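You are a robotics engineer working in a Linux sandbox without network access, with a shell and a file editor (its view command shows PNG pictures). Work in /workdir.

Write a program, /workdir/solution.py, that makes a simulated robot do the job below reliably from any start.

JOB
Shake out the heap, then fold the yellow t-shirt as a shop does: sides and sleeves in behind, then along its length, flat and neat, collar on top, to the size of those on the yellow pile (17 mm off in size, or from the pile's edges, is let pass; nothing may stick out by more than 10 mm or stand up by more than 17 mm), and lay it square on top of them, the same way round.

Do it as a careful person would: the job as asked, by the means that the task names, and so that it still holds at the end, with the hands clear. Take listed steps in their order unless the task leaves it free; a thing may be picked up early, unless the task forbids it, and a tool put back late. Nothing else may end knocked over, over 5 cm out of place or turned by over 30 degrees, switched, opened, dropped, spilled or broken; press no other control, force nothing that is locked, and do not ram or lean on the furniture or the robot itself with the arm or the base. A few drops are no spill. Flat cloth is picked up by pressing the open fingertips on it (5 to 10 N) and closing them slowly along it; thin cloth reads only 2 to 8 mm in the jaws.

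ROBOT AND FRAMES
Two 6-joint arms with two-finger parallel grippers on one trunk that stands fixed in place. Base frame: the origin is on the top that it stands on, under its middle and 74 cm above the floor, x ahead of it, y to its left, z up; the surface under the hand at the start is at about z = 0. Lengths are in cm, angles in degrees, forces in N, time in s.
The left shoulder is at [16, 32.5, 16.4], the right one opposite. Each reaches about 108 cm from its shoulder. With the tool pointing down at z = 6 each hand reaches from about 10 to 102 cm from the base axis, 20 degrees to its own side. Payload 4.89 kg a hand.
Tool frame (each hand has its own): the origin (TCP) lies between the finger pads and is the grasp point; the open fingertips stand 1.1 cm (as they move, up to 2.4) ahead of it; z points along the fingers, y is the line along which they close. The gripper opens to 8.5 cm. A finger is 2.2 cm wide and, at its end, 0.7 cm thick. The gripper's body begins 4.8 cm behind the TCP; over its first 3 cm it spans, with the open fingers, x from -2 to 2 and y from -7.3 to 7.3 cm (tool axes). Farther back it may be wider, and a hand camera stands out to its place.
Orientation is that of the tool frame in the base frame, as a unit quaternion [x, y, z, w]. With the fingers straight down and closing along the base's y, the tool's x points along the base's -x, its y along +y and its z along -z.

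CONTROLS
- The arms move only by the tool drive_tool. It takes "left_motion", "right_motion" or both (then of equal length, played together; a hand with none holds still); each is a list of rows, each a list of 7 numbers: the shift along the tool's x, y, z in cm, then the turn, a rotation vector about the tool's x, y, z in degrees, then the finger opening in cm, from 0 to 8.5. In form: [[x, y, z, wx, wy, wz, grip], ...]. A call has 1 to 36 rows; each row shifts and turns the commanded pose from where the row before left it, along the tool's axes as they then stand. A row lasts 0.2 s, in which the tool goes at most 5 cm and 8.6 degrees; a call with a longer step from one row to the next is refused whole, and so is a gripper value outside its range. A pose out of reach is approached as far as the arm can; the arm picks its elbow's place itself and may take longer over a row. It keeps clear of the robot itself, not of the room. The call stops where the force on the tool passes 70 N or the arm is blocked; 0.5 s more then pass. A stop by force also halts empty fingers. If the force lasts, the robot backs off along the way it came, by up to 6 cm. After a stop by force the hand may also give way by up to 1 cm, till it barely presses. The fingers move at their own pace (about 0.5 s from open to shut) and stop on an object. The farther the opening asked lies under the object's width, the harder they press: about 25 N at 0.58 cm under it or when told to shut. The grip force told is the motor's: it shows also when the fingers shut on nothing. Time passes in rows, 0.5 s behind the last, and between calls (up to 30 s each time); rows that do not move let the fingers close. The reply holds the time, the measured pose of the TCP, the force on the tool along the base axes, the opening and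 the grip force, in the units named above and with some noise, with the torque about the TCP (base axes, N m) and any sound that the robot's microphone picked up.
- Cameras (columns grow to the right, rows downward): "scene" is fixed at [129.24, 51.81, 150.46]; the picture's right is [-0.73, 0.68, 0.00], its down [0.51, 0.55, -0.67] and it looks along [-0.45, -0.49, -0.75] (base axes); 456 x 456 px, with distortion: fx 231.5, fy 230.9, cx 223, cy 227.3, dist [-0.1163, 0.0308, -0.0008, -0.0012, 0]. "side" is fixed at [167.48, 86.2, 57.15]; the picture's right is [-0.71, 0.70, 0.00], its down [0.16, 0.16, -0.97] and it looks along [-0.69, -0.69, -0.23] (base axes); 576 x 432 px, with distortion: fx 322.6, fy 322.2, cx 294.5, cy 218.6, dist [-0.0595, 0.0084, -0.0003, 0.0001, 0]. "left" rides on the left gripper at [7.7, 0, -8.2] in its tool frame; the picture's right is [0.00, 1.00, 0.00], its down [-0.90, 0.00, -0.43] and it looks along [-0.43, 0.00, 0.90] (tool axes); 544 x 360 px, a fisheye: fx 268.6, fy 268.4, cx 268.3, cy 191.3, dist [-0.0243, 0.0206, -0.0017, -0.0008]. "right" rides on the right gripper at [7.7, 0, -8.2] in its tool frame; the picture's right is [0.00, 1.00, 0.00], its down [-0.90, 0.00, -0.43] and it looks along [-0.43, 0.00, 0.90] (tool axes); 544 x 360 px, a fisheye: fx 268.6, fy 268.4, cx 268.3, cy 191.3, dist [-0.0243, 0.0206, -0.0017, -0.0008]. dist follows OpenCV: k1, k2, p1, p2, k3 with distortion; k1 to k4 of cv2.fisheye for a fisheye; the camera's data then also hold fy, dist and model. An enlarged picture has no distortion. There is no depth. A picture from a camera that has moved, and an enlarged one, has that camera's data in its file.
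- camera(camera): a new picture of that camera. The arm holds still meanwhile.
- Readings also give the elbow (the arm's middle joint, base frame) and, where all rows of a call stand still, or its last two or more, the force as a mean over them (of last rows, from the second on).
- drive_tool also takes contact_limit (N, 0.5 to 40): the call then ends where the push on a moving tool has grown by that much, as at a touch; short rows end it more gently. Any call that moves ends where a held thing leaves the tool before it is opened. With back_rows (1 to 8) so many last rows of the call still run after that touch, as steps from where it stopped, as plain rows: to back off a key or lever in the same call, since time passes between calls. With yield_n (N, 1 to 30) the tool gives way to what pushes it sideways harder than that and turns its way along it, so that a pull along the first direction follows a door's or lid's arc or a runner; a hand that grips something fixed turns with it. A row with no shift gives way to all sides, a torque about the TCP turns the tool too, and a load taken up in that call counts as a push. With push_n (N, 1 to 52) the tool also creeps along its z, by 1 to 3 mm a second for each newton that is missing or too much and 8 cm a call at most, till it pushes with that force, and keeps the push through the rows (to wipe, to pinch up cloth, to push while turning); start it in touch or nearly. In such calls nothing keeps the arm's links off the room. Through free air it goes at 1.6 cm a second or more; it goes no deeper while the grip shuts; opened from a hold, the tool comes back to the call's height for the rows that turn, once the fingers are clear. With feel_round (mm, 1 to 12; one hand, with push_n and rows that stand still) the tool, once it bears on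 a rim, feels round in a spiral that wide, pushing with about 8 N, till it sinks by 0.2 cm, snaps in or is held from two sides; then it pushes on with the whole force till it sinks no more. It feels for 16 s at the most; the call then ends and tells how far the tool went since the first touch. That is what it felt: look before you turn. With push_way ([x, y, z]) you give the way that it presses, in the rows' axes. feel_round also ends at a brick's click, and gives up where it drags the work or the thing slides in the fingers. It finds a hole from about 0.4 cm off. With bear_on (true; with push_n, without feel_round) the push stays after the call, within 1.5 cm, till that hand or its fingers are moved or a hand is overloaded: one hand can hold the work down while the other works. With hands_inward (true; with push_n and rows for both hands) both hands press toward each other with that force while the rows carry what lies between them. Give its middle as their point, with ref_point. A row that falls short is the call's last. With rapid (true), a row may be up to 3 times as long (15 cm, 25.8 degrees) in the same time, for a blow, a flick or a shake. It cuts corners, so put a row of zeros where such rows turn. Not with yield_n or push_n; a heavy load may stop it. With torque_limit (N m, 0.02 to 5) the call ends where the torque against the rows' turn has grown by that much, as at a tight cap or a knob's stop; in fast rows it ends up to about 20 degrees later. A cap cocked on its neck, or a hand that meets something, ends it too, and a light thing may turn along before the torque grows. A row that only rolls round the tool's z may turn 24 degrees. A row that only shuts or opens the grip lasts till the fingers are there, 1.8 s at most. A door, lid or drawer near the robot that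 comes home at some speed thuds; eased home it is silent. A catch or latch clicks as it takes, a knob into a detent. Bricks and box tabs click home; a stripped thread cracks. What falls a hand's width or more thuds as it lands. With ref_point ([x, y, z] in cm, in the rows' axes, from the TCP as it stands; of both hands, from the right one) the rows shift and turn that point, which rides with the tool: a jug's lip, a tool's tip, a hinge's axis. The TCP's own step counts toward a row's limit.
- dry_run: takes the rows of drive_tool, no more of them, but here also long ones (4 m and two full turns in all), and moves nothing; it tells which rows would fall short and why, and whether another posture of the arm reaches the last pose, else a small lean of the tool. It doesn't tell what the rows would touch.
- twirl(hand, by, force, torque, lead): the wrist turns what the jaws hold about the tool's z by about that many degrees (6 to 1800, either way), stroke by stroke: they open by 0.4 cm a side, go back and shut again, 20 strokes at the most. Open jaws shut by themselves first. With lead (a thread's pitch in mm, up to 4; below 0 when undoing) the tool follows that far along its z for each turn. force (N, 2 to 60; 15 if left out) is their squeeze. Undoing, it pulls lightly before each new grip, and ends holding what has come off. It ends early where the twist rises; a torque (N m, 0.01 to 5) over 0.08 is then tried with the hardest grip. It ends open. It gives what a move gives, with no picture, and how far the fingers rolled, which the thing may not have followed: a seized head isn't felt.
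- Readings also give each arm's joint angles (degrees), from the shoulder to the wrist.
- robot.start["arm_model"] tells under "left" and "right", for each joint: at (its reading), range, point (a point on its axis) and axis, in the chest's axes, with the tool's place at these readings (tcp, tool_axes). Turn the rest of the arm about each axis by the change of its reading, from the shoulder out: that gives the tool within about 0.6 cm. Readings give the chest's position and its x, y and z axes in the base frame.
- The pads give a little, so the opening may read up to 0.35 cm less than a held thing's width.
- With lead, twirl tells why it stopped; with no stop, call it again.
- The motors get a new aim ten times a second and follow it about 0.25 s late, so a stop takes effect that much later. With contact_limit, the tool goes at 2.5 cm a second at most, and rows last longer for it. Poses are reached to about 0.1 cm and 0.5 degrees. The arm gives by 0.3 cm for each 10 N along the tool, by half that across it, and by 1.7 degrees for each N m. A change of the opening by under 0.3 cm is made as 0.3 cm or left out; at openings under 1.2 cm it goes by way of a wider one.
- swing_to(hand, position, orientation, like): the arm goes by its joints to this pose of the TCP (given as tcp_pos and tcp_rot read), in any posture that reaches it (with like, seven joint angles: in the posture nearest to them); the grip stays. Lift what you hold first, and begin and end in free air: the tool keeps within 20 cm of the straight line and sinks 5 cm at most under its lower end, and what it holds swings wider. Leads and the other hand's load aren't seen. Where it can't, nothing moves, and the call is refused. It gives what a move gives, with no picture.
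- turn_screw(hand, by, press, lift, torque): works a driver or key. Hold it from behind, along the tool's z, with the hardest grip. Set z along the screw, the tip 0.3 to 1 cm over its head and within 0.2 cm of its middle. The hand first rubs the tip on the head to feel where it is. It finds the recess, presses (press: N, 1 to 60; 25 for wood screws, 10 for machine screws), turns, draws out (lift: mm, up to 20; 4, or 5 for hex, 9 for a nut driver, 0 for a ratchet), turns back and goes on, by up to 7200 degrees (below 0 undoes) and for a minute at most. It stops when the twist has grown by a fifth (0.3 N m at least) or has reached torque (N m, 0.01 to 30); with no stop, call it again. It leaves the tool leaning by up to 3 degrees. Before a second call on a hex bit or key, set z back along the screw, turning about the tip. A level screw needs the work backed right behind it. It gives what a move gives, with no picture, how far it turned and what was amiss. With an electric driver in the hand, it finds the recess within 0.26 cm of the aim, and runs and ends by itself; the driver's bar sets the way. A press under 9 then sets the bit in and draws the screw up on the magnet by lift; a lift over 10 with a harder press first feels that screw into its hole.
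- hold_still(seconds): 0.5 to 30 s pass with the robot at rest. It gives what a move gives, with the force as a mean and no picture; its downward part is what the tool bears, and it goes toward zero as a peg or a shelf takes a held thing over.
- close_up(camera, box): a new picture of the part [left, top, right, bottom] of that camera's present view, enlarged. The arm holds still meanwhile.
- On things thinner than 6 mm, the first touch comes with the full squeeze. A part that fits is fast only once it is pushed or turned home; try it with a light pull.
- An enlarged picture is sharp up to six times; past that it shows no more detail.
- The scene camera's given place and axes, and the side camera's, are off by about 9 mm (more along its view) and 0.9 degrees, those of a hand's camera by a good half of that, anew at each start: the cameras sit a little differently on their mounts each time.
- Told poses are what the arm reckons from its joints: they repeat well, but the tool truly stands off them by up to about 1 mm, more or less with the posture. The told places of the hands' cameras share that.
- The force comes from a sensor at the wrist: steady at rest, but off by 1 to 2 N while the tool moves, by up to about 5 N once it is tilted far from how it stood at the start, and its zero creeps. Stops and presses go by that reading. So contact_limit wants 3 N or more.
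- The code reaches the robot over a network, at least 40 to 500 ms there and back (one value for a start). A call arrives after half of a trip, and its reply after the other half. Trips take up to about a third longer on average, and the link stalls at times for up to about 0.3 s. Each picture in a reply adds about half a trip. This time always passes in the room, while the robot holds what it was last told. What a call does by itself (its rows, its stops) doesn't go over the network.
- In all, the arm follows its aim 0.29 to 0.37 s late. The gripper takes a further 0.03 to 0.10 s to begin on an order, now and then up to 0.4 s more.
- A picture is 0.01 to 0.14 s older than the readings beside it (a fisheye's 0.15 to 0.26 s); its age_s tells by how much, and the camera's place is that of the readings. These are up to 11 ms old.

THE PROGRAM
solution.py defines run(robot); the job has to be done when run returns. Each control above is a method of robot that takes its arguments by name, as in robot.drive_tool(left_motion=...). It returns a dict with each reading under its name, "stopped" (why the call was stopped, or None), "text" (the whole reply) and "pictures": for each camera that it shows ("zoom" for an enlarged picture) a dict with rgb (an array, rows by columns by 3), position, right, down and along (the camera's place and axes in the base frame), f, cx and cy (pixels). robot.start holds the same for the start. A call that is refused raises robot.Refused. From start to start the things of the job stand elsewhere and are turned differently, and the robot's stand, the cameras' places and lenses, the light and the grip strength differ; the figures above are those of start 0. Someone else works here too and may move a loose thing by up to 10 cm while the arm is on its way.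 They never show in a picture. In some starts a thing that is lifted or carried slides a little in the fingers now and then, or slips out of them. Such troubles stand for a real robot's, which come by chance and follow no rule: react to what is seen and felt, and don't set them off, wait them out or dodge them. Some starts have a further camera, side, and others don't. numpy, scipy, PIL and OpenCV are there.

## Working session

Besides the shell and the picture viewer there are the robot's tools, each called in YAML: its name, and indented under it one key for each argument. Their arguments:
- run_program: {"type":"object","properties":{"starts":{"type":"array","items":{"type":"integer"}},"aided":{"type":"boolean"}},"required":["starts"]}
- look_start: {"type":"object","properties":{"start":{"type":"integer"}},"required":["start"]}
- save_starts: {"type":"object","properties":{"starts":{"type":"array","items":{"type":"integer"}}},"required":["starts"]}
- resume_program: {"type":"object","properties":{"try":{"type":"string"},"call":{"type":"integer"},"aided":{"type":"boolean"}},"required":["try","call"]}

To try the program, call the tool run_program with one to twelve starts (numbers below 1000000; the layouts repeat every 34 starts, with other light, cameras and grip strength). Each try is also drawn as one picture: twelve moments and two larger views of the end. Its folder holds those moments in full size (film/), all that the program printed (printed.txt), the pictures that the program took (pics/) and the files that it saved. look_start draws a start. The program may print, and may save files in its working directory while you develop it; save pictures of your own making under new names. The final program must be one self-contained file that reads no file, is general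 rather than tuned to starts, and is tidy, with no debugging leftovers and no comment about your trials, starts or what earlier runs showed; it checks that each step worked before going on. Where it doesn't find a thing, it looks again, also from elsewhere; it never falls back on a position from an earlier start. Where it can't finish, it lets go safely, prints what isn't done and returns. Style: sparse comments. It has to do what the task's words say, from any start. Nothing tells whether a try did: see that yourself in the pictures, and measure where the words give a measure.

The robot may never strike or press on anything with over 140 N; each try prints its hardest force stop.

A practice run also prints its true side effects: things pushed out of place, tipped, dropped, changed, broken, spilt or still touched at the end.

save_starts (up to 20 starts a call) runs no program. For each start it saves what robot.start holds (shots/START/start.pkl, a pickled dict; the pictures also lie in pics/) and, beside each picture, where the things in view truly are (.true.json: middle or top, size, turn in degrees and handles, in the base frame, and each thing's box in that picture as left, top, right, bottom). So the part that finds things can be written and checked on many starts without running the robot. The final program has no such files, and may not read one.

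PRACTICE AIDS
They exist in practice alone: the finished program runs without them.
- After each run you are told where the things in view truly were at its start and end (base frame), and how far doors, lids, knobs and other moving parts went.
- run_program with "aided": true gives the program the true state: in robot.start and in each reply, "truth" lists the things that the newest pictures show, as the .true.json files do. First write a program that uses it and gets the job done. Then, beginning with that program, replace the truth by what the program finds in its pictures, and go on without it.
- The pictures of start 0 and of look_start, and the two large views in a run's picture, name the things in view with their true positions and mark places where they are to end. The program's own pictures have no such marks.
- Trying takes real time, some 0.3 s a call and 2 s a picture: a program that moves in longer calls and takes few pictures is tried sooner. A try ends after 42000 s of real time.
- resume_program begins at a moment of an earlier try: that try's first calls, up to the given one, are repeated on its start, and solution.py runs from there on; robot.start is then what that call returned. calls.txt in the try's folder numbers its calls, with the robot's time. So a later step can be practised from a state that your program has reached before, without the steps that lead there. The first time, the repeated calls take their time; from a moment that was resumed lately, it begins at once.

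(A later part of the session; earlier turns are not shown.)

View /workdir/view/g.png

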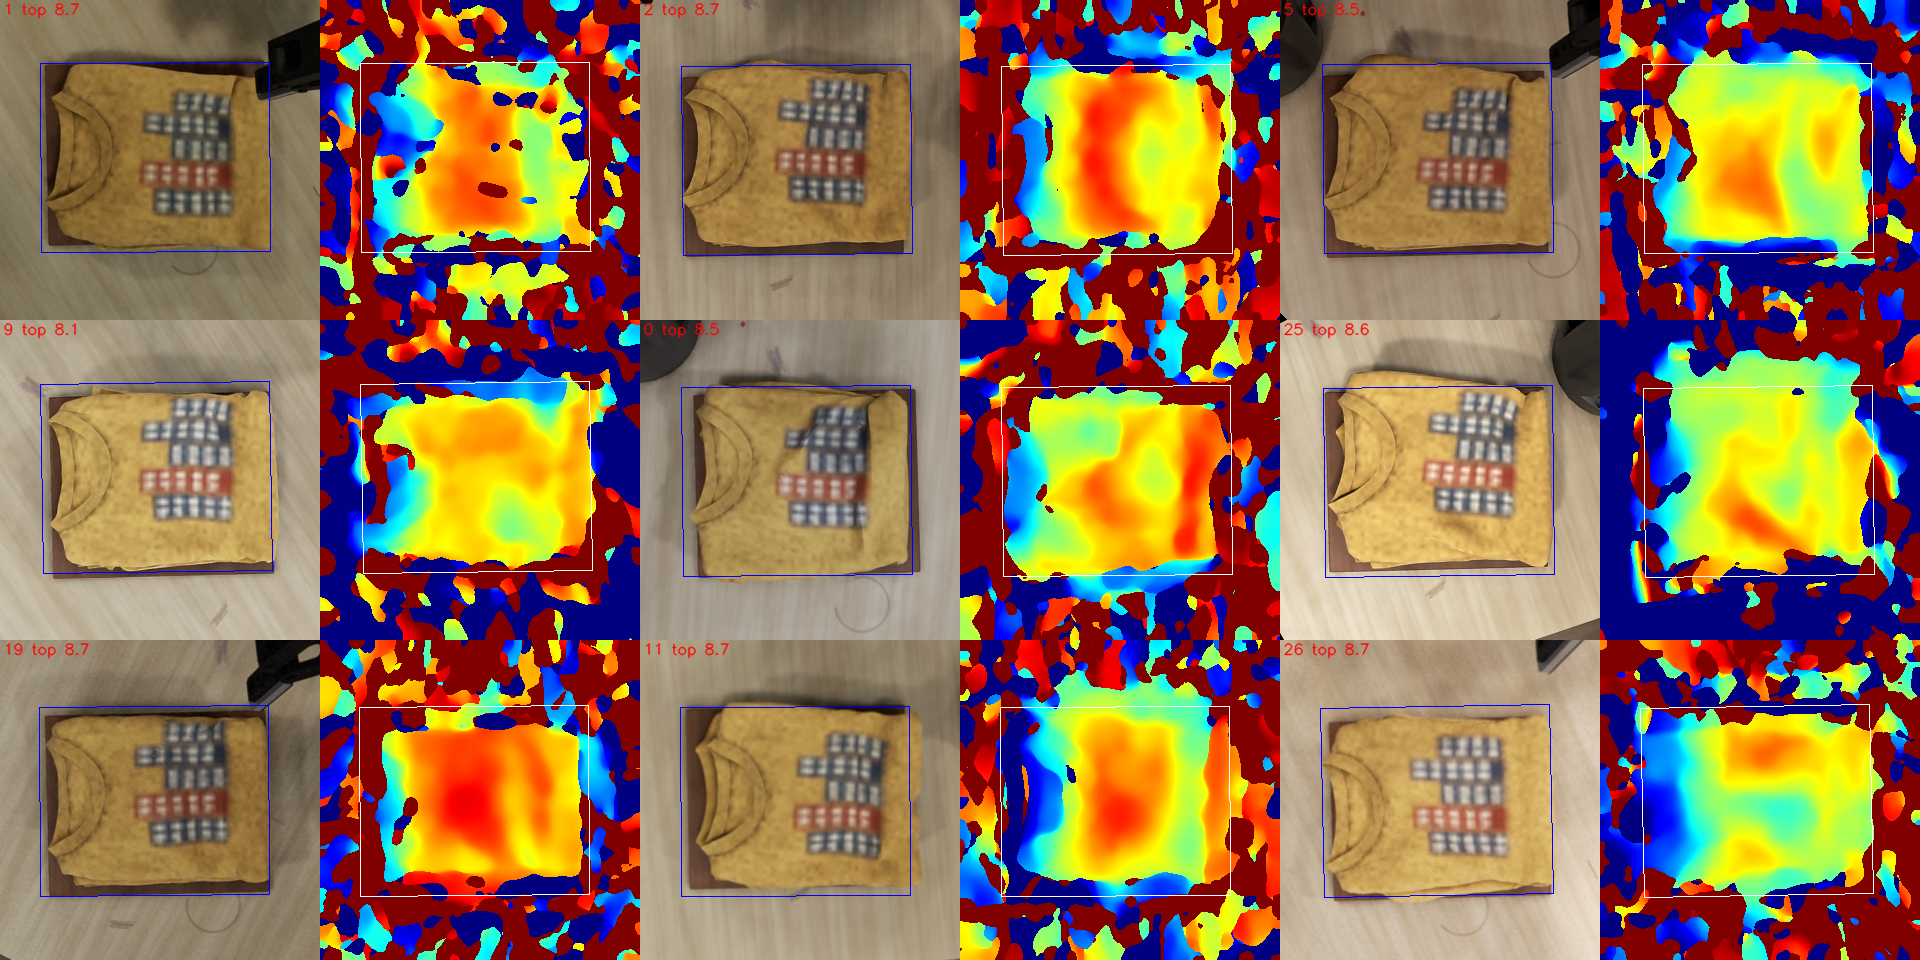

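```bash
cd /workdir; export OMP_NUM_THREADS=1; grep -nE "^(plan|sleeves|tug|strip|box|top|side|hem|shape|fold|AGAIN|TROUBLE|BUDGET|EXTRAS|refit|   tucked)| shirt |left the tool" runs/016_start4/log.txt | sed -n 5,40p | cut -c1-220; cat tools/masks.py; cat tools/lays.py; cat tools/scn.py
```

```text
22:plan tips 25.0 (240, 150) lay [32. 22.] 90 -1 pinch [[[15.1, 27.7, 2.5, 135.4, 17.8, -17.5, 0.0], [9.4, 7.2, 2.4, 225.4, 3.5, 3.6, 0.0]]]
32:    13 shirt [[16.4, -6.7, 0.2], [47.5, -7.5, 0.9], [53.9, 22.0, 1.4], [10.4, 23.8, 0.1]] [31.6, 11.8, 0.4] 0.69 2.8 real=1853
33:    14 shirt [[16.4, -6.7, 0.2], [47.5, -7.5, 0.9], [53.9, 22.0, 1.4], [10.4, 23.8, 0.1]] [31.6, 11.8, 0.4] 0.69 2.8 real=1864
34:shape [31.3  7.3] area 947 cut 0.0 red [([32.8, 18.4], np.float64(20.4))]
35:hem [32.4 36.3] 268.7 miss 0.29 red side 2.9426012159374904
36:   tucked 9.7 top 11.1 reach 23.1 -23.2
38:plan hem 31.4 (0, 0) lay [59. 17.] 30 1 pinch [[[17.3, -6.0, 2.4, -1.2, 10.0, -0.2, 0.0], [45.7, -6.6, 2.4, 178.8, 10.0, -0.2, 0.0]]]
47:    15 shirt [[52.3, 32.1, 0.8], [68.9, 5.9, 1.5], [47.2, -15.5, 1.0], [22.2, 18.1, 0.3]] [25.7, -4.4, 0.3] 0.94 2.8 real=2431
48:    16 shirt [[52.3, 32.1, 0.8], [68.9, 5.9, 1.5], [47.2, -15.5, 1.0], [22.2, 18.1, 0.3]] [25.7, -4.4, 0.3] 0.94 2.8 real=2442
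49:shape [43.8  7.4] area 1384 cut 0.022 red []
50:    17 shirt [[52.3, 32.1, 0.8], [68.9, 5.9, 1.5], [47.2, -15.5, 1.0], [22.2, 18.1, 0.3]] [25.7, -4.4, 0.3] 0.94 2.8 real=2461
51:    18 shirt [[52.3, 32.1, 0.8], [68.9, 5.9, 1.5], [47.2, -15.5, 1.0], [22.2, 18.1, 0.3]] [25.7, -4.4, 0.3] 0.94 2.8 real=2471
52:shape [43.7  7.5] area 1386 cut 0.031 red []
53:hem [24.5 -4.6] 32.5 miss 0.1 red side 0.0
54:   tucked 0.9 top 0.1 reach 22.0 -22.6
56:plan hem 30.0 (0, 0) lay [59. 17.] 30 1 pinch [[[53.0, 30.3, 2.4, -58.0, -2.6, 4.2, 0.0], [68.0, 6.3, 2.4, 122.0, 5.3, -8.5, 0.0]]]
64:    19 shirt [[53.7, 29.9, 1.0], [69.7, 3.0, 0.9], [44.0, -12.4, 0.1], [21.9, 18.4, 0.6]] [25.0, -4.7, 0.2] 0.93 3.5 real=3029
65:    20 shirt [[53.7, 29.9, 1.0], [69.7, 3.0, 0.9], [44.0, -12.4, 0.1], [21.9, 18.4, 0.6]] [25.0, -4.7, 0.2] 0.93 3.5 real=3040
66:shape [43.   6.7] area 1383 cut 0.015 red []
67:hem [23.3 -4.8] 29.2 miss 0.11 red side 0.0
68:   tucked 0.4 top 0.8 reach 22.5 -19.5
69:sleeves [51, 25]
70:tug -68.79861585478292 -7
75:    21 shirt [[57.2, 23.7, 1.2], [68.8, 1.4, -7.4], [47.1, -19.1, -0.8], [25.5, 12.1, 0.7]] [29.5, -11.1, 0.3] 0.88 2.4 real=3353
76:    22 shirt [[57.2, 23.7, 1.2], [68.8, 1.4, -7.4], [47.1, -19.1, -0.8], [25.5, 12.1, 0.7]] [29.5, -11.1, 0.3] 0.88 2.4 real=3366
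77:shape [45.3  1.1] area 1250 cut 0.0 red []
78:sleeves [20, 45] [25.7 -8.9] 30.5 1.35
79:side 1 frame [25.7 -8.9] 30.5 edge [ 3.   7.6 12.1 15.1 19.  19.7 19.4 18.5 17.3 12.9 12.9 12.7 12.7 12.6
81:fold [[12.0, 18.3], [42.4, 10.9]] 0.4 [[[56.7, 22.0, 2.4, -149.5, 8.6, 5.1, 0.0], [26.7, 12.9, 2.4, 30.5, -8.6, -5.1, 0.0]]] [[58.5, 18.9, 3.6, -149.5, 23.8, -20.8, 0.0], [36.1, -2.9, 3.6, 30.5, 6.6, -30.9, 0.0]]
86:    23 shirt [[60.2, 20.0, 1.7], [69.1, 1.6, -7.2], [47.1, -19.0, -0.7], [35.0, -3.9, 1.7]] [29.4, -10.9, 0.2] 0.76 2.4 real=3613
87:    24 shirt [[60.2, 20.0, 1.7], [69.1, 1.6, -7.2], [47.1, -19.0, -0.7], [35.0, -3.9, 1.7]] [29.4, -10.9, 0.2] 0.76 2.4 real=3626
88:shape [46.9 -0.8] area 1060 cut 0.0 red []
89:refit [np.float32(0.72), np.float32(1.72)]
90:side 1 frame [25.1 -7.3] 28.4 edge [2.  6.9 7.2 7.4 7.6 7.6 7.7 7.7 7.7 8.  8.2 8.4 8.7 8.9 9.1 9.1 9.1 9.
92:side -1 frame [26.3 -9.7] 32.1 edge [10.4 16.1 20.  20.1 19.6 19.2 18.6 18.  17.5 17.  16.6 16.1 15.7 15.2
94:fold [[8.0, -18.8], [42.4, -11.1]] 0.4 [[[68.2, 3.5, 2.4, -147.9, 8.5, 5.3, 0.0], [43.1, -21.4, 2.4, 32.1, -8.5, -5.3, 0.0]]] [[66.0, 6.8, 3.6, -147.9, -7.5, 30.7, 0.0], [32.7, -4.8, 4.1, 32.1, -27.1, 24.3, 0.0]]
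exec(open('/workdir/tools/scn.py').read())
def table(run,s):
    for l in open(f'runs/{run}_start{s}/log.txt'):
        if l.startswith('table'): return MAP.depth(MAP.fill(np.array(eval(l[l.index('[['):]))))
def looks(run,s,tags):
    F=[f for f in sorted(glob.glob(f'runs/{run}_start{s}/k*.pkl')) if f.split('_')[-1][:-4] in tags]
    for a,b in zip(F[::2],F[1::2]):
        D=[ld(a),ld(b)]; yield int(os.path.basename(a)[1:4]),[mkview(d,d['errors']) for d in D],D[0]
def middle(v,z):
    r=v.rays(np.array(v.rgb.shape[1::-1])/2); return (v.place+r*(z-v.place[2])/r[2])[:2]
def pile_of(s):
    P=truth(int(s)%34)['pile']; return Box(np.array(P['centre'][:2]),P['yaw']+270,22.9,18.9,5)
def shapes(run,s):
    tb=table(run,s); pile=pile_of(s)
    for k,V,d in looks(run,s,['shirt']):
        for v in V: v.cover(np.array([at(q,h) for q in pile.corners(1.2) for h in (0,5)]))
        yield k,V,Shape(V,middle(V[0],.5),.5,tb,tb<0)
if __name__=='__main__' and len(sys.argv)>2:
    T=[]
    for s in sys.argv[2:]:
        for k,V,S in shapes(sys.argv[1],s):
            g,im=draw(S,V[0],.5,30,220); T.append(label(im,f'{s} {k} {[a for c,a in S.reds]}'))
    grid(T,9)
"""lays.py RUN starts: every look before the folding, in the hem's frame"""
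import sys; ARGS=sys.argv[1:]; sys.argv=sys.argv[:1]
exec(open('/workdir/tools/masks.py').read())
run=ARGS[0]; T=[]; C=float(os.environ.get('C',0.22)); SK=int(os.environ.get('SKIP',0))
for s in ARGS[1:]:
    t=open(f'runs/{run}_start{s}/log.txt').read(); L={k:V for k,V,d in looks(run,s,['shirt'])}
    for m in list(re.finditer(r'\nhem \[ *([-\d.]+) +([-\d.]+) *\] ([-\d.]+) miss ([\d.]+)',t))[SK:]:
        k=int(re.findall(r'\n +(\d+) shirt',t[:m.start()])[-2]); V=L[k]
        F=Frame((float(m[1]),float(m[2])),float(m[3]))
        if float(m[4])>.6: c=re.findall(r'shape \[ *([-\d.]+) +([-\d.]+)',t[:m.start()])[-1]; F=Frame((float(c[0])-22,float(c[1])),0)
        uv=np.stack(np.meshgrid(np.arange(-5,49,C),np.arange(-27,27,C),indexing='ij'),-1)
        T.append(label(cv2.remap(V[0].rgb,V[0].pixels(np.dstack([F.xy(uv),0.8+0*uv[...,0]])).astype('f4'),None,1),f'{s} k{k} m{m[4]}'))
grid(T,int(os.environ.get('COLS',7)))
exec(open('/workdir/tools/lib.py').read())
TB=ld('/tmp/TB.pkl');TH=ld('/tmp/TH.pkl')
HANDSET={28:dict(centre=[4.5,-20,4],yaw=-90),32:dict(centre=[10.5,-21,4],yaw=-108)}
def truth(s):
    T={'pile':HANDSET[s]} if s in HANDSET else {}
    for f in glob.glob(f'/workdir/shots/{s}/pics/*.true.json'):
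        for t in json.load(open(f))['things']:
            if t['name']=='yellow t-shirt': T['shirt']=t
            if t['name']=='folded yellow t-shirt' and t['centre'][2]>3: T['pile']=t
    return T
def scene_of(s):
    T=truth(s); st=ld(f'/workdir/shots/{s}/start.pkl')
    class R: start=st
    rig=Rig(R); c=np.array(T['shirt']['centre'][:2])
    k=min(SURVEYS,key=lambda k:dist(truth(k)['shirt']['centre'][:2],c))
    p=T['pile']; sc=Scene(rig,MAP.fill(TB[k]),TH[k][1],Box(np.array(p["centre"][:2]),p["yaw"]+270,22.9,18.9,5.0))
    return rig,sc,T
def show(pl,rig):
    if pl.states is None: return 'none'
    L=pl.states[...,4:6]; n=np.linalg.norm(L,axis=-1)
    return 'cost %.1f tw %s pinch %s max %s end %s room %.1f'%(pl.cost,pl.twists,L[1].round().tolist(),n.max(0).round(),L[-4].round().tolist(),rig.room(densify(pl.states)).min())
def parts(arm,st):
    rot=rotations(st); j,l,r=arm.solve(st[:3],rot)
    own=segment_gaps(l[:3],l[5:])-LINK_RADII[:3,None]-LINK_RADII[5:]
    hand=segment_gaps(l[4:5],l[8:])-LINK_RADII[4]-LINK_RADII[8:]
    mast=segment_gaps(MAST,l[2:])-MAST_RADII[:,None]-LINK_RADII[2:]
    a=np.unravel_index(own.argmin(),own.shape); m=np.unravel_index(mast.argmin(),mast.shape)
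    return 'r%.1f j%s own%d-%d %.1f hand %.1f mast%d-%d %.1f'%(r,j.round().astype(int),a[0],a[1]+5,own.min(),hand.min(),m[0],m[1]+2,mast.min()),l
def explain(rig,pl):
    for st,g in zip(pl.states,pl.stages):
        a,b=parts(rig.arms[0],st[0]),parts(rig.arms[1],st[1]); G=segment_gaps(a[1],b[1])-LINK_RADII[:,None]-LINK_RADII
        print(g,st[0,:6].round().astype(int),a[0],'|',st[1,:6].round().astype(int),b[0],'| gap %.1f'%G.min(),[int(x) for x in np.unravel_index(G.argmin(),G.shape)])
def loose(pl,path,twists=FLIPS):
    """best plan regardless of clearance"""
    coarse=np.broadcast_to(LEANS,(len(path.marks),*LEANS.shape)); best=None
    for pair in twists:
        cost,chain=pl.together([pl.options(i,path,pair[i],coarse) for i in (0,1)],1e9)
        fine=[pl.options(i,path,pair[i],LEANS[chain[i]][:,None]+NUDGES) for i in (0,1)]; cost,chain=pl.together(fine,1e9)
        st=np.stack([side[0][np.arange(len(p)),p] for side,p in zip(fine,chain)],1)
        if best is None or cost<best.cost: best=Plan(cost,st,path.stages,pair)
    return best
```

```bash
cd /workdir; cat src/b_kin.py src/c_rig.py src/f_scene.py
```

```text
# ---------------------------------------------------------------- arm geometry

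UPPER, FORE, OFFSET, WRIST, FLANGE = 42.5, 39.2, 13.4, 10.0, 24.2
MAST = np.array([[[0, 0, 0], [0, 0, 6]], [[-7, 0, 10], [4, 0, 10]], [[0, 0, 8], [-15, 0, 78]],
                 [[-13, 0, 78], [-13, 0, 90]]], float)
MAST_RADII = np.array([5.5, 4.5, 2.5, 6.0])
MAST_SLACK = np.array([0.5, 0.5, 1.0, 1.5, 2.0, 2.5, 2.5, 2.5, 2.5])
LINK_RADII = np.array([7.5, 7.5, 5.5, 6.0, 4.5, 4.2, 4.2, 4.2, 2.2, 2.5, 1.5])


def segment_gaps(a, b):
    """Distances between the segments a (..., m, 2, dim) and b (..., n, 2, dim), as (..., m, n)."""
    a, b = (np.moveaxis(x, (-2, -1), (0, 1)).astype(np.float32, order="C") for x in (a[..., :, None, :, :], b[..., None, :, :, :]))
    u, v, w = a[1] - a[0], b[1] - b[0], [p - q for p, q in zip(a[0], b[0])]
    uu, vv, uv, uw, vw = (sum(p * q for p, q in zip(x, y)) for x, y in ((u, u), (v, v), (u, v), (u, w), (v, w)))
    s = np.clip((uv * vw - vv * uw) / np.maximum(uu * vv - uv * uv, 1e-3), 0, 1)
    t = np.clip((uv * s + vw) / (vv + 1e-6), 0, 1)
    s = np.clip((uv * t - uw) / (uu + 1e-6), 0, 1)
    return np.sqrt(sum((z + s * x - t * y) ** 2 for x, y, z in zip(u, v, w)))


class Arm:
    """Closed-form posture (elbow up) of one arm, with its links as capsules."""

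    def __init__(self, start, hand):
        model = start["arm_model"][hand]
        self.base = np.array(model["point"][0]) + start["chest position"]
        self.side = model["axis"][0][2]
        self.limits = np.delete(np.array(model["range"]), 2, axis=0)

    def solve(self, pos, rot):
        """For arrays of poses: the joint angles, the links, and the room (cm) left by the arm's own limits."""
        x, y, z = rot[..., 0], rot[..., 1], rot[..., 2]
        wrist = pos - FLANGE * z
        d = wrist - self.base
        radius = np.hypot(d[..., 0], d[..., 1])
        az = np.arctan2(d[..., 1], d[..., 0]) - self.side * np.arcsin(np.minimum(OFFSET / (radius + 1e-9), 1))
        out = np.stack([np.cos(az), np.sin(az), 0 * az], -1)
        across = self.side * np.cross(UP, out)
        axis5 = self.side * unit(np.cross(z, across))
        elbow_end = d - WRIST * axis5
        r, h = (elbow_end * out).sum(-1), elbow_end[..., 2]
        span = np.hypot(r, h)
        bend = np.arccos(np.clip((span ** 2 - UPPER ** 2 - FORE ** 2) / (2 * UPPER * FORE), -1, 1))
        lift = np.arctan2(r, h) - np.arctan2(FORE * np.sin(bend), UPPER + FORE * np.cos(bend))
        joints = np.degrees(np.stack([
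            self.side * ((az + np.pi) % (2 * np.pi) - np.pi), lift, bend,
            lift + bend + np.arctan2(axis5[..., 2], (axis5 * out).sum(-1)),
            np.arccos(np.clip((z * across).sum(-1), -1, 1)),
            self.side * np.arctan2((axis5 * y).sum(-1), -(axis5 * x).sum(-1))], -1))
        base = self.base + 0 * pos
        elbow = base + UPPER * (np.sin(lift)[..., None] * out + np.cos(lift)[..., None] * UP)
        knuckle = wrist - WRIST * axis5
        lens = pos + 7.7 * x - 9.0 * z
        links = np.stack([np.stack(ends, -2) for ends in (
            (base - 16 * UP, base + UP), (base, base + 15 * across), (base + 13.8 * across, elbow + 13.8 * across),
            (elbow + 15 * across, elbow + across), (elbow + 0.7 * across, knuckle - 12.7 * across),
            (knuckle - 14 * across, knuckle), (knuckle - 1.5 * axis5, wrist), (wrist - 1.5 * z, pos - 10 * z),
            (lens - 2 * y, lens + 2 * y), (pos - 6 * z - 4.5 * y, pos - 6 * z + 4.5 * y), (pos - 4 * z, pos + z))], -3)
        joint_room = np.minimum(joints - self.limits[:, 0], self.limits[:, 1] - joints)
        joint_room[..., 4] = np.minimum(joints[..., 4], 180 - joints[..., 4]) - 15
        own = segment_gaps(links[..., :3, :, :], links[..., 5:, :, :]) - LINK_RADII[:3, None] - LINK_RADII[5:]
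        hand = segment_gaps(links[..., 4:5, :, :], links[..., 8:, :, :]) - LINK_RADII[4] - LINK_RADII[8:]
        mast = segment_gaps(MAST, links[..., 2:, :, :]) - MAST_RADII[:, None] - LINK_RADII[2:] + MAST_SLACK
        room = np.minimum.reduce([joint_room.min(-1) / 2, UPPER + FORE - span, radius - OFFSET - 3,
                                  own.min((-1, -2)), hand.min((-1, -2)), mast.min((-1, -2))])
        return joints, links, room


def arms_gap(links_a, links_b):
    return (segment_gaps(links_a, links_b) - LINK_RADII[:, None] - LINK_RADII).min((-1, -2))


def arms_gaps(links_a, links_b, far=6.5):
    """The gap for each of one arm's postures with each of the other's; wide gaps are not worked out."""
    means = [links.mean(0) for links in (links_a, links_b)]
    spread = [np.linalg.norm(links - mean, axis=-1).max((0, 2)) + LINK_RADII for links, mean in zip((links_a, links_b), means)]
    m, n = np.nonzero(segment_gaps(*means) - spread[0][:, None] - spread[1] < far)
    gaps = segment_gaps(links_a.swapaxes(0, 1)[m], links_b.swapaxes(0, 1)[n])
    return (gaps - (LINK_RADII[m] + LINK_RADII[n])[:, None, None]).min(0, initial=far)


# ---------------------------------------------------------------- motion

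FLOOR = 17.0
SCALES = np.array([1, 1, 1, 0.2, 0.4, 0.4, 0])


class Trouble(Exception):
    """A step did not work."""


def pose(xy, z, yaw, grip, lean=(0.0, 0.0)):
    """A hand's state: place, yaw, lean along x and y, finger opening."""
    return np.array([xy[0], xy[1], z, yaw, lean[0], lean[1], grip], float)


def changed(state, shift=(0.0, 0.0), z=None, grip=None):
    state = state.copy()
    state[:len(shift)] += shift
    if z is not None:
        state[2] = z
    if grip is not None:
        state[6] = grip
    return state


def rotations(states):
    flat = states.reshape(-1, 7)
    lean = Rotation.from_rotvec(np.stack([-flat[:, 5], flat[:, 4], 0 * flat[:, 0]], -1), degrees=True)
    turn = Rotation.from_euler("z", flat[:, 3], degrees=True)
    return ((lean * turn).as_matrix() * [-1.0, 1.0, -1.0]).reshape(states.shape[:-1] + (3, 3))


def densify(keys, step=4.6, turn=8.0):
    """Key states (n, 2, 7) of both hands, the first where they stand, to one state a row."""
    steps = np.broadcast_to(step, len(keys) - 1)
    rows = []
    for a, b, length in zip(keys, keys[1:], steps):
        d = b - a
        spin, tilt = np.abs(d[:, 3]), np.hypot(d[:, 4], d[:, 5])
        lean = np.radians(np.maximum(np.hypot(a[:, 4], a[:, 5]), np.hypot(b[:, 4], b[:, 5])))
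        count = max(np.linalg.norm(d[:, :3], axis=1).max() / length, np.sqrt(spin ** 2 + tilt ** 2 + spin * tilt * lean).max() / turn, 1)
        count = math.ceil(count - 1e-6)
        rows += [a + d * (k + 1) / count for k in range(count)]
    return np.array(rows)


def shortened(keys, free):
    """The keys after the first, without those that can be skipped."""
    way, k = [], 0
    while k < len(keys) - 1:
        k = next(n for n in range(len(keys) - 1, k, -1) if n == k + 1 or free(keys[k], keys[n]))
        way.append(keys[k])
    return np.array(way)


class Rig:
    """Both arms, driven by states in the base frame."""

    def __init__(self, robot):
        self.robot = robot
        self.arms = [Arm(robot.start, hand) for hand in HANDS]
        self.random = np.random.default_rng(0)
        self.state = np.zeros((2, 7))
        self.state[:, 6] = [8.5 if robot.start[hand + "_width"] > 1.5 else 0.0 for hand in HANDS]
        self.read(robot.start)

    def read(self, reply):
        self.reply = reply
        for i, hand in enumerate(HANDS):
            rot = Rotation.from_quat(reply[hand + "_tcp_rot"]).as_matrix()
            lean = unit(-rot[:2, 2]) * math.degrees(math.acos(min(1.0, -rot[2, 2])))
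            yaw = bearing(-(tool(0, lean) @ tool(0).T).T[:2] @ rot[:, 0])
            joints = reply[hand + "_joint angles"]
            near = self.arms[i].side * (joints[0] - joints[6])
            give = 0.03 * max(0.0, reply[hand + "_wrist_force"][2] - 2.0)
            place = np.array(reply[hand + "_tcp_pos"]) - give * UP
            self.state[i, :6] = [*place, near + wrap(yaw - near), *lean]
        return reply

    def width(self, i):
        return self.reply[HANDS[i] + "_width"]

    def force(self, i):
        return np.array(self.reply[HANDS[i] + "_wrist_force"])

    def unwound(self, i, state):
        """The same state, with the yaw that lies within the wrist's range."""
        joints = self.arms[i].solve(state[:3], rotations(state))[0]
        near = self.arms[i].side * (joints[0] - joints[5])
        return np.array([*state[:3], near + wrap(state[3] - near), *state[4:]])

    def rooms(self, states):
        """For pairs of states (..., 2, 7): the clearance of the left arm, of the right arm, and between the two."""
        solved = [arm.solve(states[..., i, :3], rotations(states[..., i, :])) for i, arm in enumerate(self.arms)]
        return np.stack([solved[0][2], solved[1][2], arms_gap(solved[0][1], solved[1][1])], -1)

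    def room(self, states):
        return self.rooms(states).min(-1)

    def play(self, rows, **options):
        """Sends the states (n, 2, 7) as rows; returns why the robot stopped, or None."""
        states = np.concatenate([self.state[None], rows])
        rots = rotations(states)
        motion = {}
        for i, hand in enumerate(HANDS):
            if np.ptp(states[:, i], axis=0).max() > 1e-6:
                before = rots[:-1, i].transpose(0, 2, 1)
                shifts = np.einsum("nij,nj->ni", before, np.diff(states[:, i, :3], axis=0))
                turns = Rotation.from_matrix(before @ rots[1:, i]).as_rotvec(degrees=True)
                motion[hand + "_motion"] = np.hstack([shifts, turns, np.clip(states[1:, i, 6:], 0, 8.5)])
        for first in range(0, len(rows) if motion else 0, 36):
            self.read(self.robot.drive_tool(**{k: m[first:first + 36].tolist() for k, m in motion.items()}, **options))
            self.state[:, 6] = rows[first:first + 36][-1, :, 6]
            if self.reply["stopped"]:
                return self.reply["stopped"]
        return None

    def follow(self, keys, step=4.6, turn=8.0, **options):
        return self.play(densify(np.concatenate([self.state[None], keys]), step, turn), **options)

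    def settle(self):
        self.read(self.robot.hold_still(seconds=0.5))

    def route(self, goal, margin):
        """Key states that take the hands to the goal, clear of the robot and above what lies on the table."""
        ends = np.array([self.state, goal])
        spare = self.rooms(ends) - 0.25

        def free(*keys):
            rows = densify(np.array(keys), 3.0, 6.0)
            away = rows[:, None] - ends
            lowest = np.minimum(FLOOR, (ends[..., 2] + 2 * np.linalg.norm(away[..., :2], axis=-1)).min(1))
            far = np.linalg.norm(away * SCALES, axis=-1)
            need = np.minimum(margin, (spare + 0.04 * np.concatenate([far, far.max(-1, keepdims=True)], -1)).min(1))
            return (rows[..., 2] > lowest - 0.1).all() and (self.rooms(rows) >= need).all()

        def joined(a, b):
            ways = ([a, b], [a, np.array([b[0], a[1]]), b], [a, np.array([a[0], b[1]]), b])
            return next((way for way in ways if free(*way)), None)

        raised, moving = ends.copy(), np.linalg.norm((goal - self.state) * SCALES, axis=-1) > 0.5
        raised[:, moving, 2] = np.maximum(raised[:, moving, 2], FLOOR)
        trees = [[[end, top] if free(end, top) else [end]] for end, top in zip(ends, raised)]
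        side, branch = 0, trees[0][0]
        for attempt in range(4000):
            if branch:
                other = min(trees[1 - side], key=lambda way: np.linalg.norm((way[-1] - branch[-1]) * SCALES) * self.random.uniform(1, 2))
                middle = joined(branch[-1], other[-1])
                if middle:
                    return shortened((branch + middle + other[::-1])[::1 - 2 * side], free)
            side = attempt % 2
            branch = trees[side][self.random.integers(len(trees[side]))]
            branch = branch + [self.wander(branch[-1])]
            branch = branch if free(*branch[-2:]) else None
            trees[side] += [branch] if branch else []
        keep("noway", (self.state, goal, margin))  # dev
        raise Trouble("no free way for the arms")

    def wander(self, states):
        """The states with one hand moved at random, mostly up, toward its own shoulder and toward upright."""
        states, i, size = states.copy(), self.random.integers(2), self.random.choice([4, 10, 20])
        home = self.arms[i].base[:2] - states[i, :2]
        drift = unit(home) * np.clip(np.linalg.norm(home) / 30 - 1, -1, 1)
        states[i, :6] += size * self.random.normal([*drift, 0.4, 0, 0, 0], [1, 1, 0.6, 2, 1, 1])
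        states[i, 2] = min(states[i, 2], 55)
        states[i, 4:6] *= 1 - size / 25
        states[i] = self.unwound(i, states[i])
        return states

    def travel(self, left=None, right=None):
        goal = np.array([self.state[i] if s is None else self.unwound(i, s) for i, s in enumerate((left, right))])
        for margin in (3.8, 5.0, 6.0):
            keys = self.route(goal, margin)
            keys[:, :, 6] = goal[:, 6]
            if not self.follow(keys) and np.abs(self.state - goal)[:, :3].max() < 2.0:
                return
            log("SHORT", margin, keys.round(1).tolist(), self.state.round(1).tolist(), self.reply["text"])  # dev
        raise Trouble("an arm did not get through")


# ---------------------------------------------------------------- the table and what lies on it

MAP = Grid((15, 0), 100, 0.5)


def find_table(views):
    """The corners of the rectangle whose edges all views agree on."""
    total, count = np.zeros((2, MAP.size, MAP.size), np.float32), np.zeros((MAP.size, MAP.size), np.float32)
    for view in views:
        rgb, seen = view.flat(MAP)
        slopes = np.array(np.gradient(MAP.blur(grey(rgb), 0.5))[::-1])
        total += seen * slopes / (np.hypot(*slopes) + 0.015)
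        count += seen
    edge, known = total / np.maximum(count, 2), count > 0
    ticks, best = np.arange(-120, 120, 0.5), (-np.inf, None)

    def evidence(angle):
        axes = np.array([heading(angle), heading(angle + 90)])
        turned = np.stack(np.meshgrid(ticks, ticks, indexing="ij"), -1) @ axes
        cells = MAP.cells(turned).astype(np.float32)
        x, y, seen = (cv2.remap(layer, cells, None, cv2.INTER_LINEAR) for layer in (*edge, known.astype(np.float32)))
        return axes, [np.abs(x * axes[0, 0] + y * axes[0, 1]), np.abs(x * axes[1, 0] + y * axes[1, 1]).T], [seen, seen.T]

    angles = np.arange(0, 90, 0.5)
    sharpness = [sum(np.sort((layer ** 2).sum(1))[-6:].sum() for layer in evidence(a)[1]) for a in angles]
    axes, layers, seen = evidence(angles[np.argmax(sharpness)])
    lines = []
    for layer in layers:
        profile = (layer ** 2).sum(1)
        peaks = np.flatnonzero(profile == ndimage.maximum_filter1d(profile, 7))
        peaks = peaks[np.argsort(-profile[peaks])]
        lines += [peaks[ticks[peaks] < -2][:6], peaks[ticks[peaks] > 2][:6]]
    sums = [np.cumsum(ndimage.maximum_filter1d(layer, 3, axis=0) - 0.3 * s, axis=1) for layer, s in zip(layers, seen)]
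    for a, b, c, d in itertools.product(*lines):
        score = (sums[0][[a, b], d] - sums[0][[a, b], c]).sum() + (sums[1][[c, d], b] - sums[1][[c, d], a]).sum()
        score -= 0.3 * (b - a + d - c)
        if score > best[0] and min(b - a, d - c) > 100:
            best = (score, ticks[[[a, c], [b, c], [b, d], [a, d]]] @ axes)
    log("table", best[0], best[1].round().tolist())  # dev
    if best[0] < 0:
        raise Trouble("the table's edges were not found")
    return best[1]


def colours(rgb, table):
    """What is yellow and what is red in a picture, told against the bare table in that picture."""
    if table.sum() < 100:
        return np.zeros((2, *table.shape), bool)
    red, green, blue = np.moveaxis(np.log(cv2.GaussianBlur(rgb, (0, 0), 0.8).astype(np.float32) + 8), -1, 0)
    yellow, red = green - blue - 0.8 * (red - green), red - green - 0.3 * (green - blue)
    bare = table & (yellow < np.percentile(yellow[table], 15) + 0.12)
    yellow, red = yellow - np.median(yellow[bare]), red - np.median(red[bare])
    strong = yellow[table & (yellow > 0.16)]
    return yellow > max(0.12, 0.45 * np.median(strong) if len(strong) > 100 else 0.16), red > 0.11


def votes(masks, seen):
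    """For each cell, the share of the views seeing it that put it in the mask."""
    return np.sum(np.array(masks) & seen, axis=0) / np.maximum(np.sum(seen, axis=0), 1)


def hull(points):
    return cv2.convexHull(np.asarray(points, np.float32))[:, 0].astype(float)


def find_things(views, table):
    """The footprints of the yellow things and of all others."""
    yellow, busy, seen = [], [], []
    for view in views:
        rgb, clear = view.flat(MAP, 2.0)
        clear &= MAP.grow(table, -2)
        yellow.append(ndimage.binary_fill_holes(MAP.close(colours(rgb, clear)[0], 1.5)))
        sharp = np.hypot(*np.gradient(grey(rgb))) > 0.06
        busy.append(MAP.blur(sharp & clear, 2.0) > 0.12 * MAP.blur(clear, 2.0))
        seen.append(clear)
    yellow = [MAP.fill(hull(MAP.outline(piece))) for piece in MAP.pieces(MAP.close(votes(yellow, seen) > 0.6, -1), 60)]
    busy = votes(busy, seen) > 0.8
    for piece in yellow:
        busy &= ~MAP.grow(piece, 6)
    others = MAP.pieces(MAP.close(MAP.close(busy, 2), -3), 50)
    return yellow, [MAP.fill(hull(MAP.outline(piece))) for piece in others]


class Frame:
    """Shirt coordinates laid on the table: u runs from the collar to the hem, v across."""

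    def __init__(self, origin, angle):
        self.origin, self.angle = np.asarray(origin, float), angle
        self.axes = np.array([heading(angle), heading(angle + 90)])

    def xy(self, uv):
        return self.origin + np.asarray(uv, float) @ self.axes

    def uv(self, xy):
        return (np.asarray(xy, float) - self.origin) @ self.axes.T


class Box(Frame):
    """A folded shirt's rectangle, with the origin in the middle of its collar end."""

    def __init__(self, centre, angle, length, width, top=0.0):
        super().__init__(centre - length / 2 * heading(angle), angle)
        self.centre, self.length, self.width, self.top = centre, length, width, top

    def narrowed(self, by):
        return Box(self.centre, self.angle, self.length, self.width - by, self.top)

    def outside(self, xy):
        """How far these spots lie beyond its edges."""
        return (np.abs((xy - self.centre) @ self.axes.T) - [self.length / 2, self.width / 2]).max(-1)

    def corners(self, margin=0.0):
        signs = np.array([(1, 1), (-1, 1), (-1, -1), (1, -1)])
        return self.centre + signs * [self.length / 2 + margin, self.width / 2 + margin] @ self.axes


class Scene:
    """The table and what has to be left alone on it."""

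    def __init__(self, rig, table, others, pile):
        self.table, self.others = table, others
        self.feet = [(arm.base[:2], 8.5) for arm in rig.arms] + [(np.zeros(2), 6.0)]
        self.set_pile(pile)

    def set_pile(self, pile):
        self.pile = pile
        things = [(mask, 10.0) for mask in self.others] + [(MAP.fill(pile.corners(1.5)), pile.top)]
        free = self.table.copy()
        self.height = np.zeros(free.shape, np.float32)
        for mask, top in things:
            free &= ~mask
            self.height = np.maximum(self.height, np.clip(top + 1.5 * (MAP.depth(mask) + 1.5), 0, top))
        for centre, radius in self.feet:
            free &= np.linalg.norm(MAP.points()[..., :2] - centre, axis=-1) > radius
        self.free, self.apart = MAP.depth(free), MAP.depth(free | ~self.table)

    def headroom(self, links):
        ends = links[..., 4:10, :, :]
        return (ends[..., 2] - LINK_RADII[4:10, None] - MAP.sample(self.height, ends[..., :2])).min((-1, -2))
```

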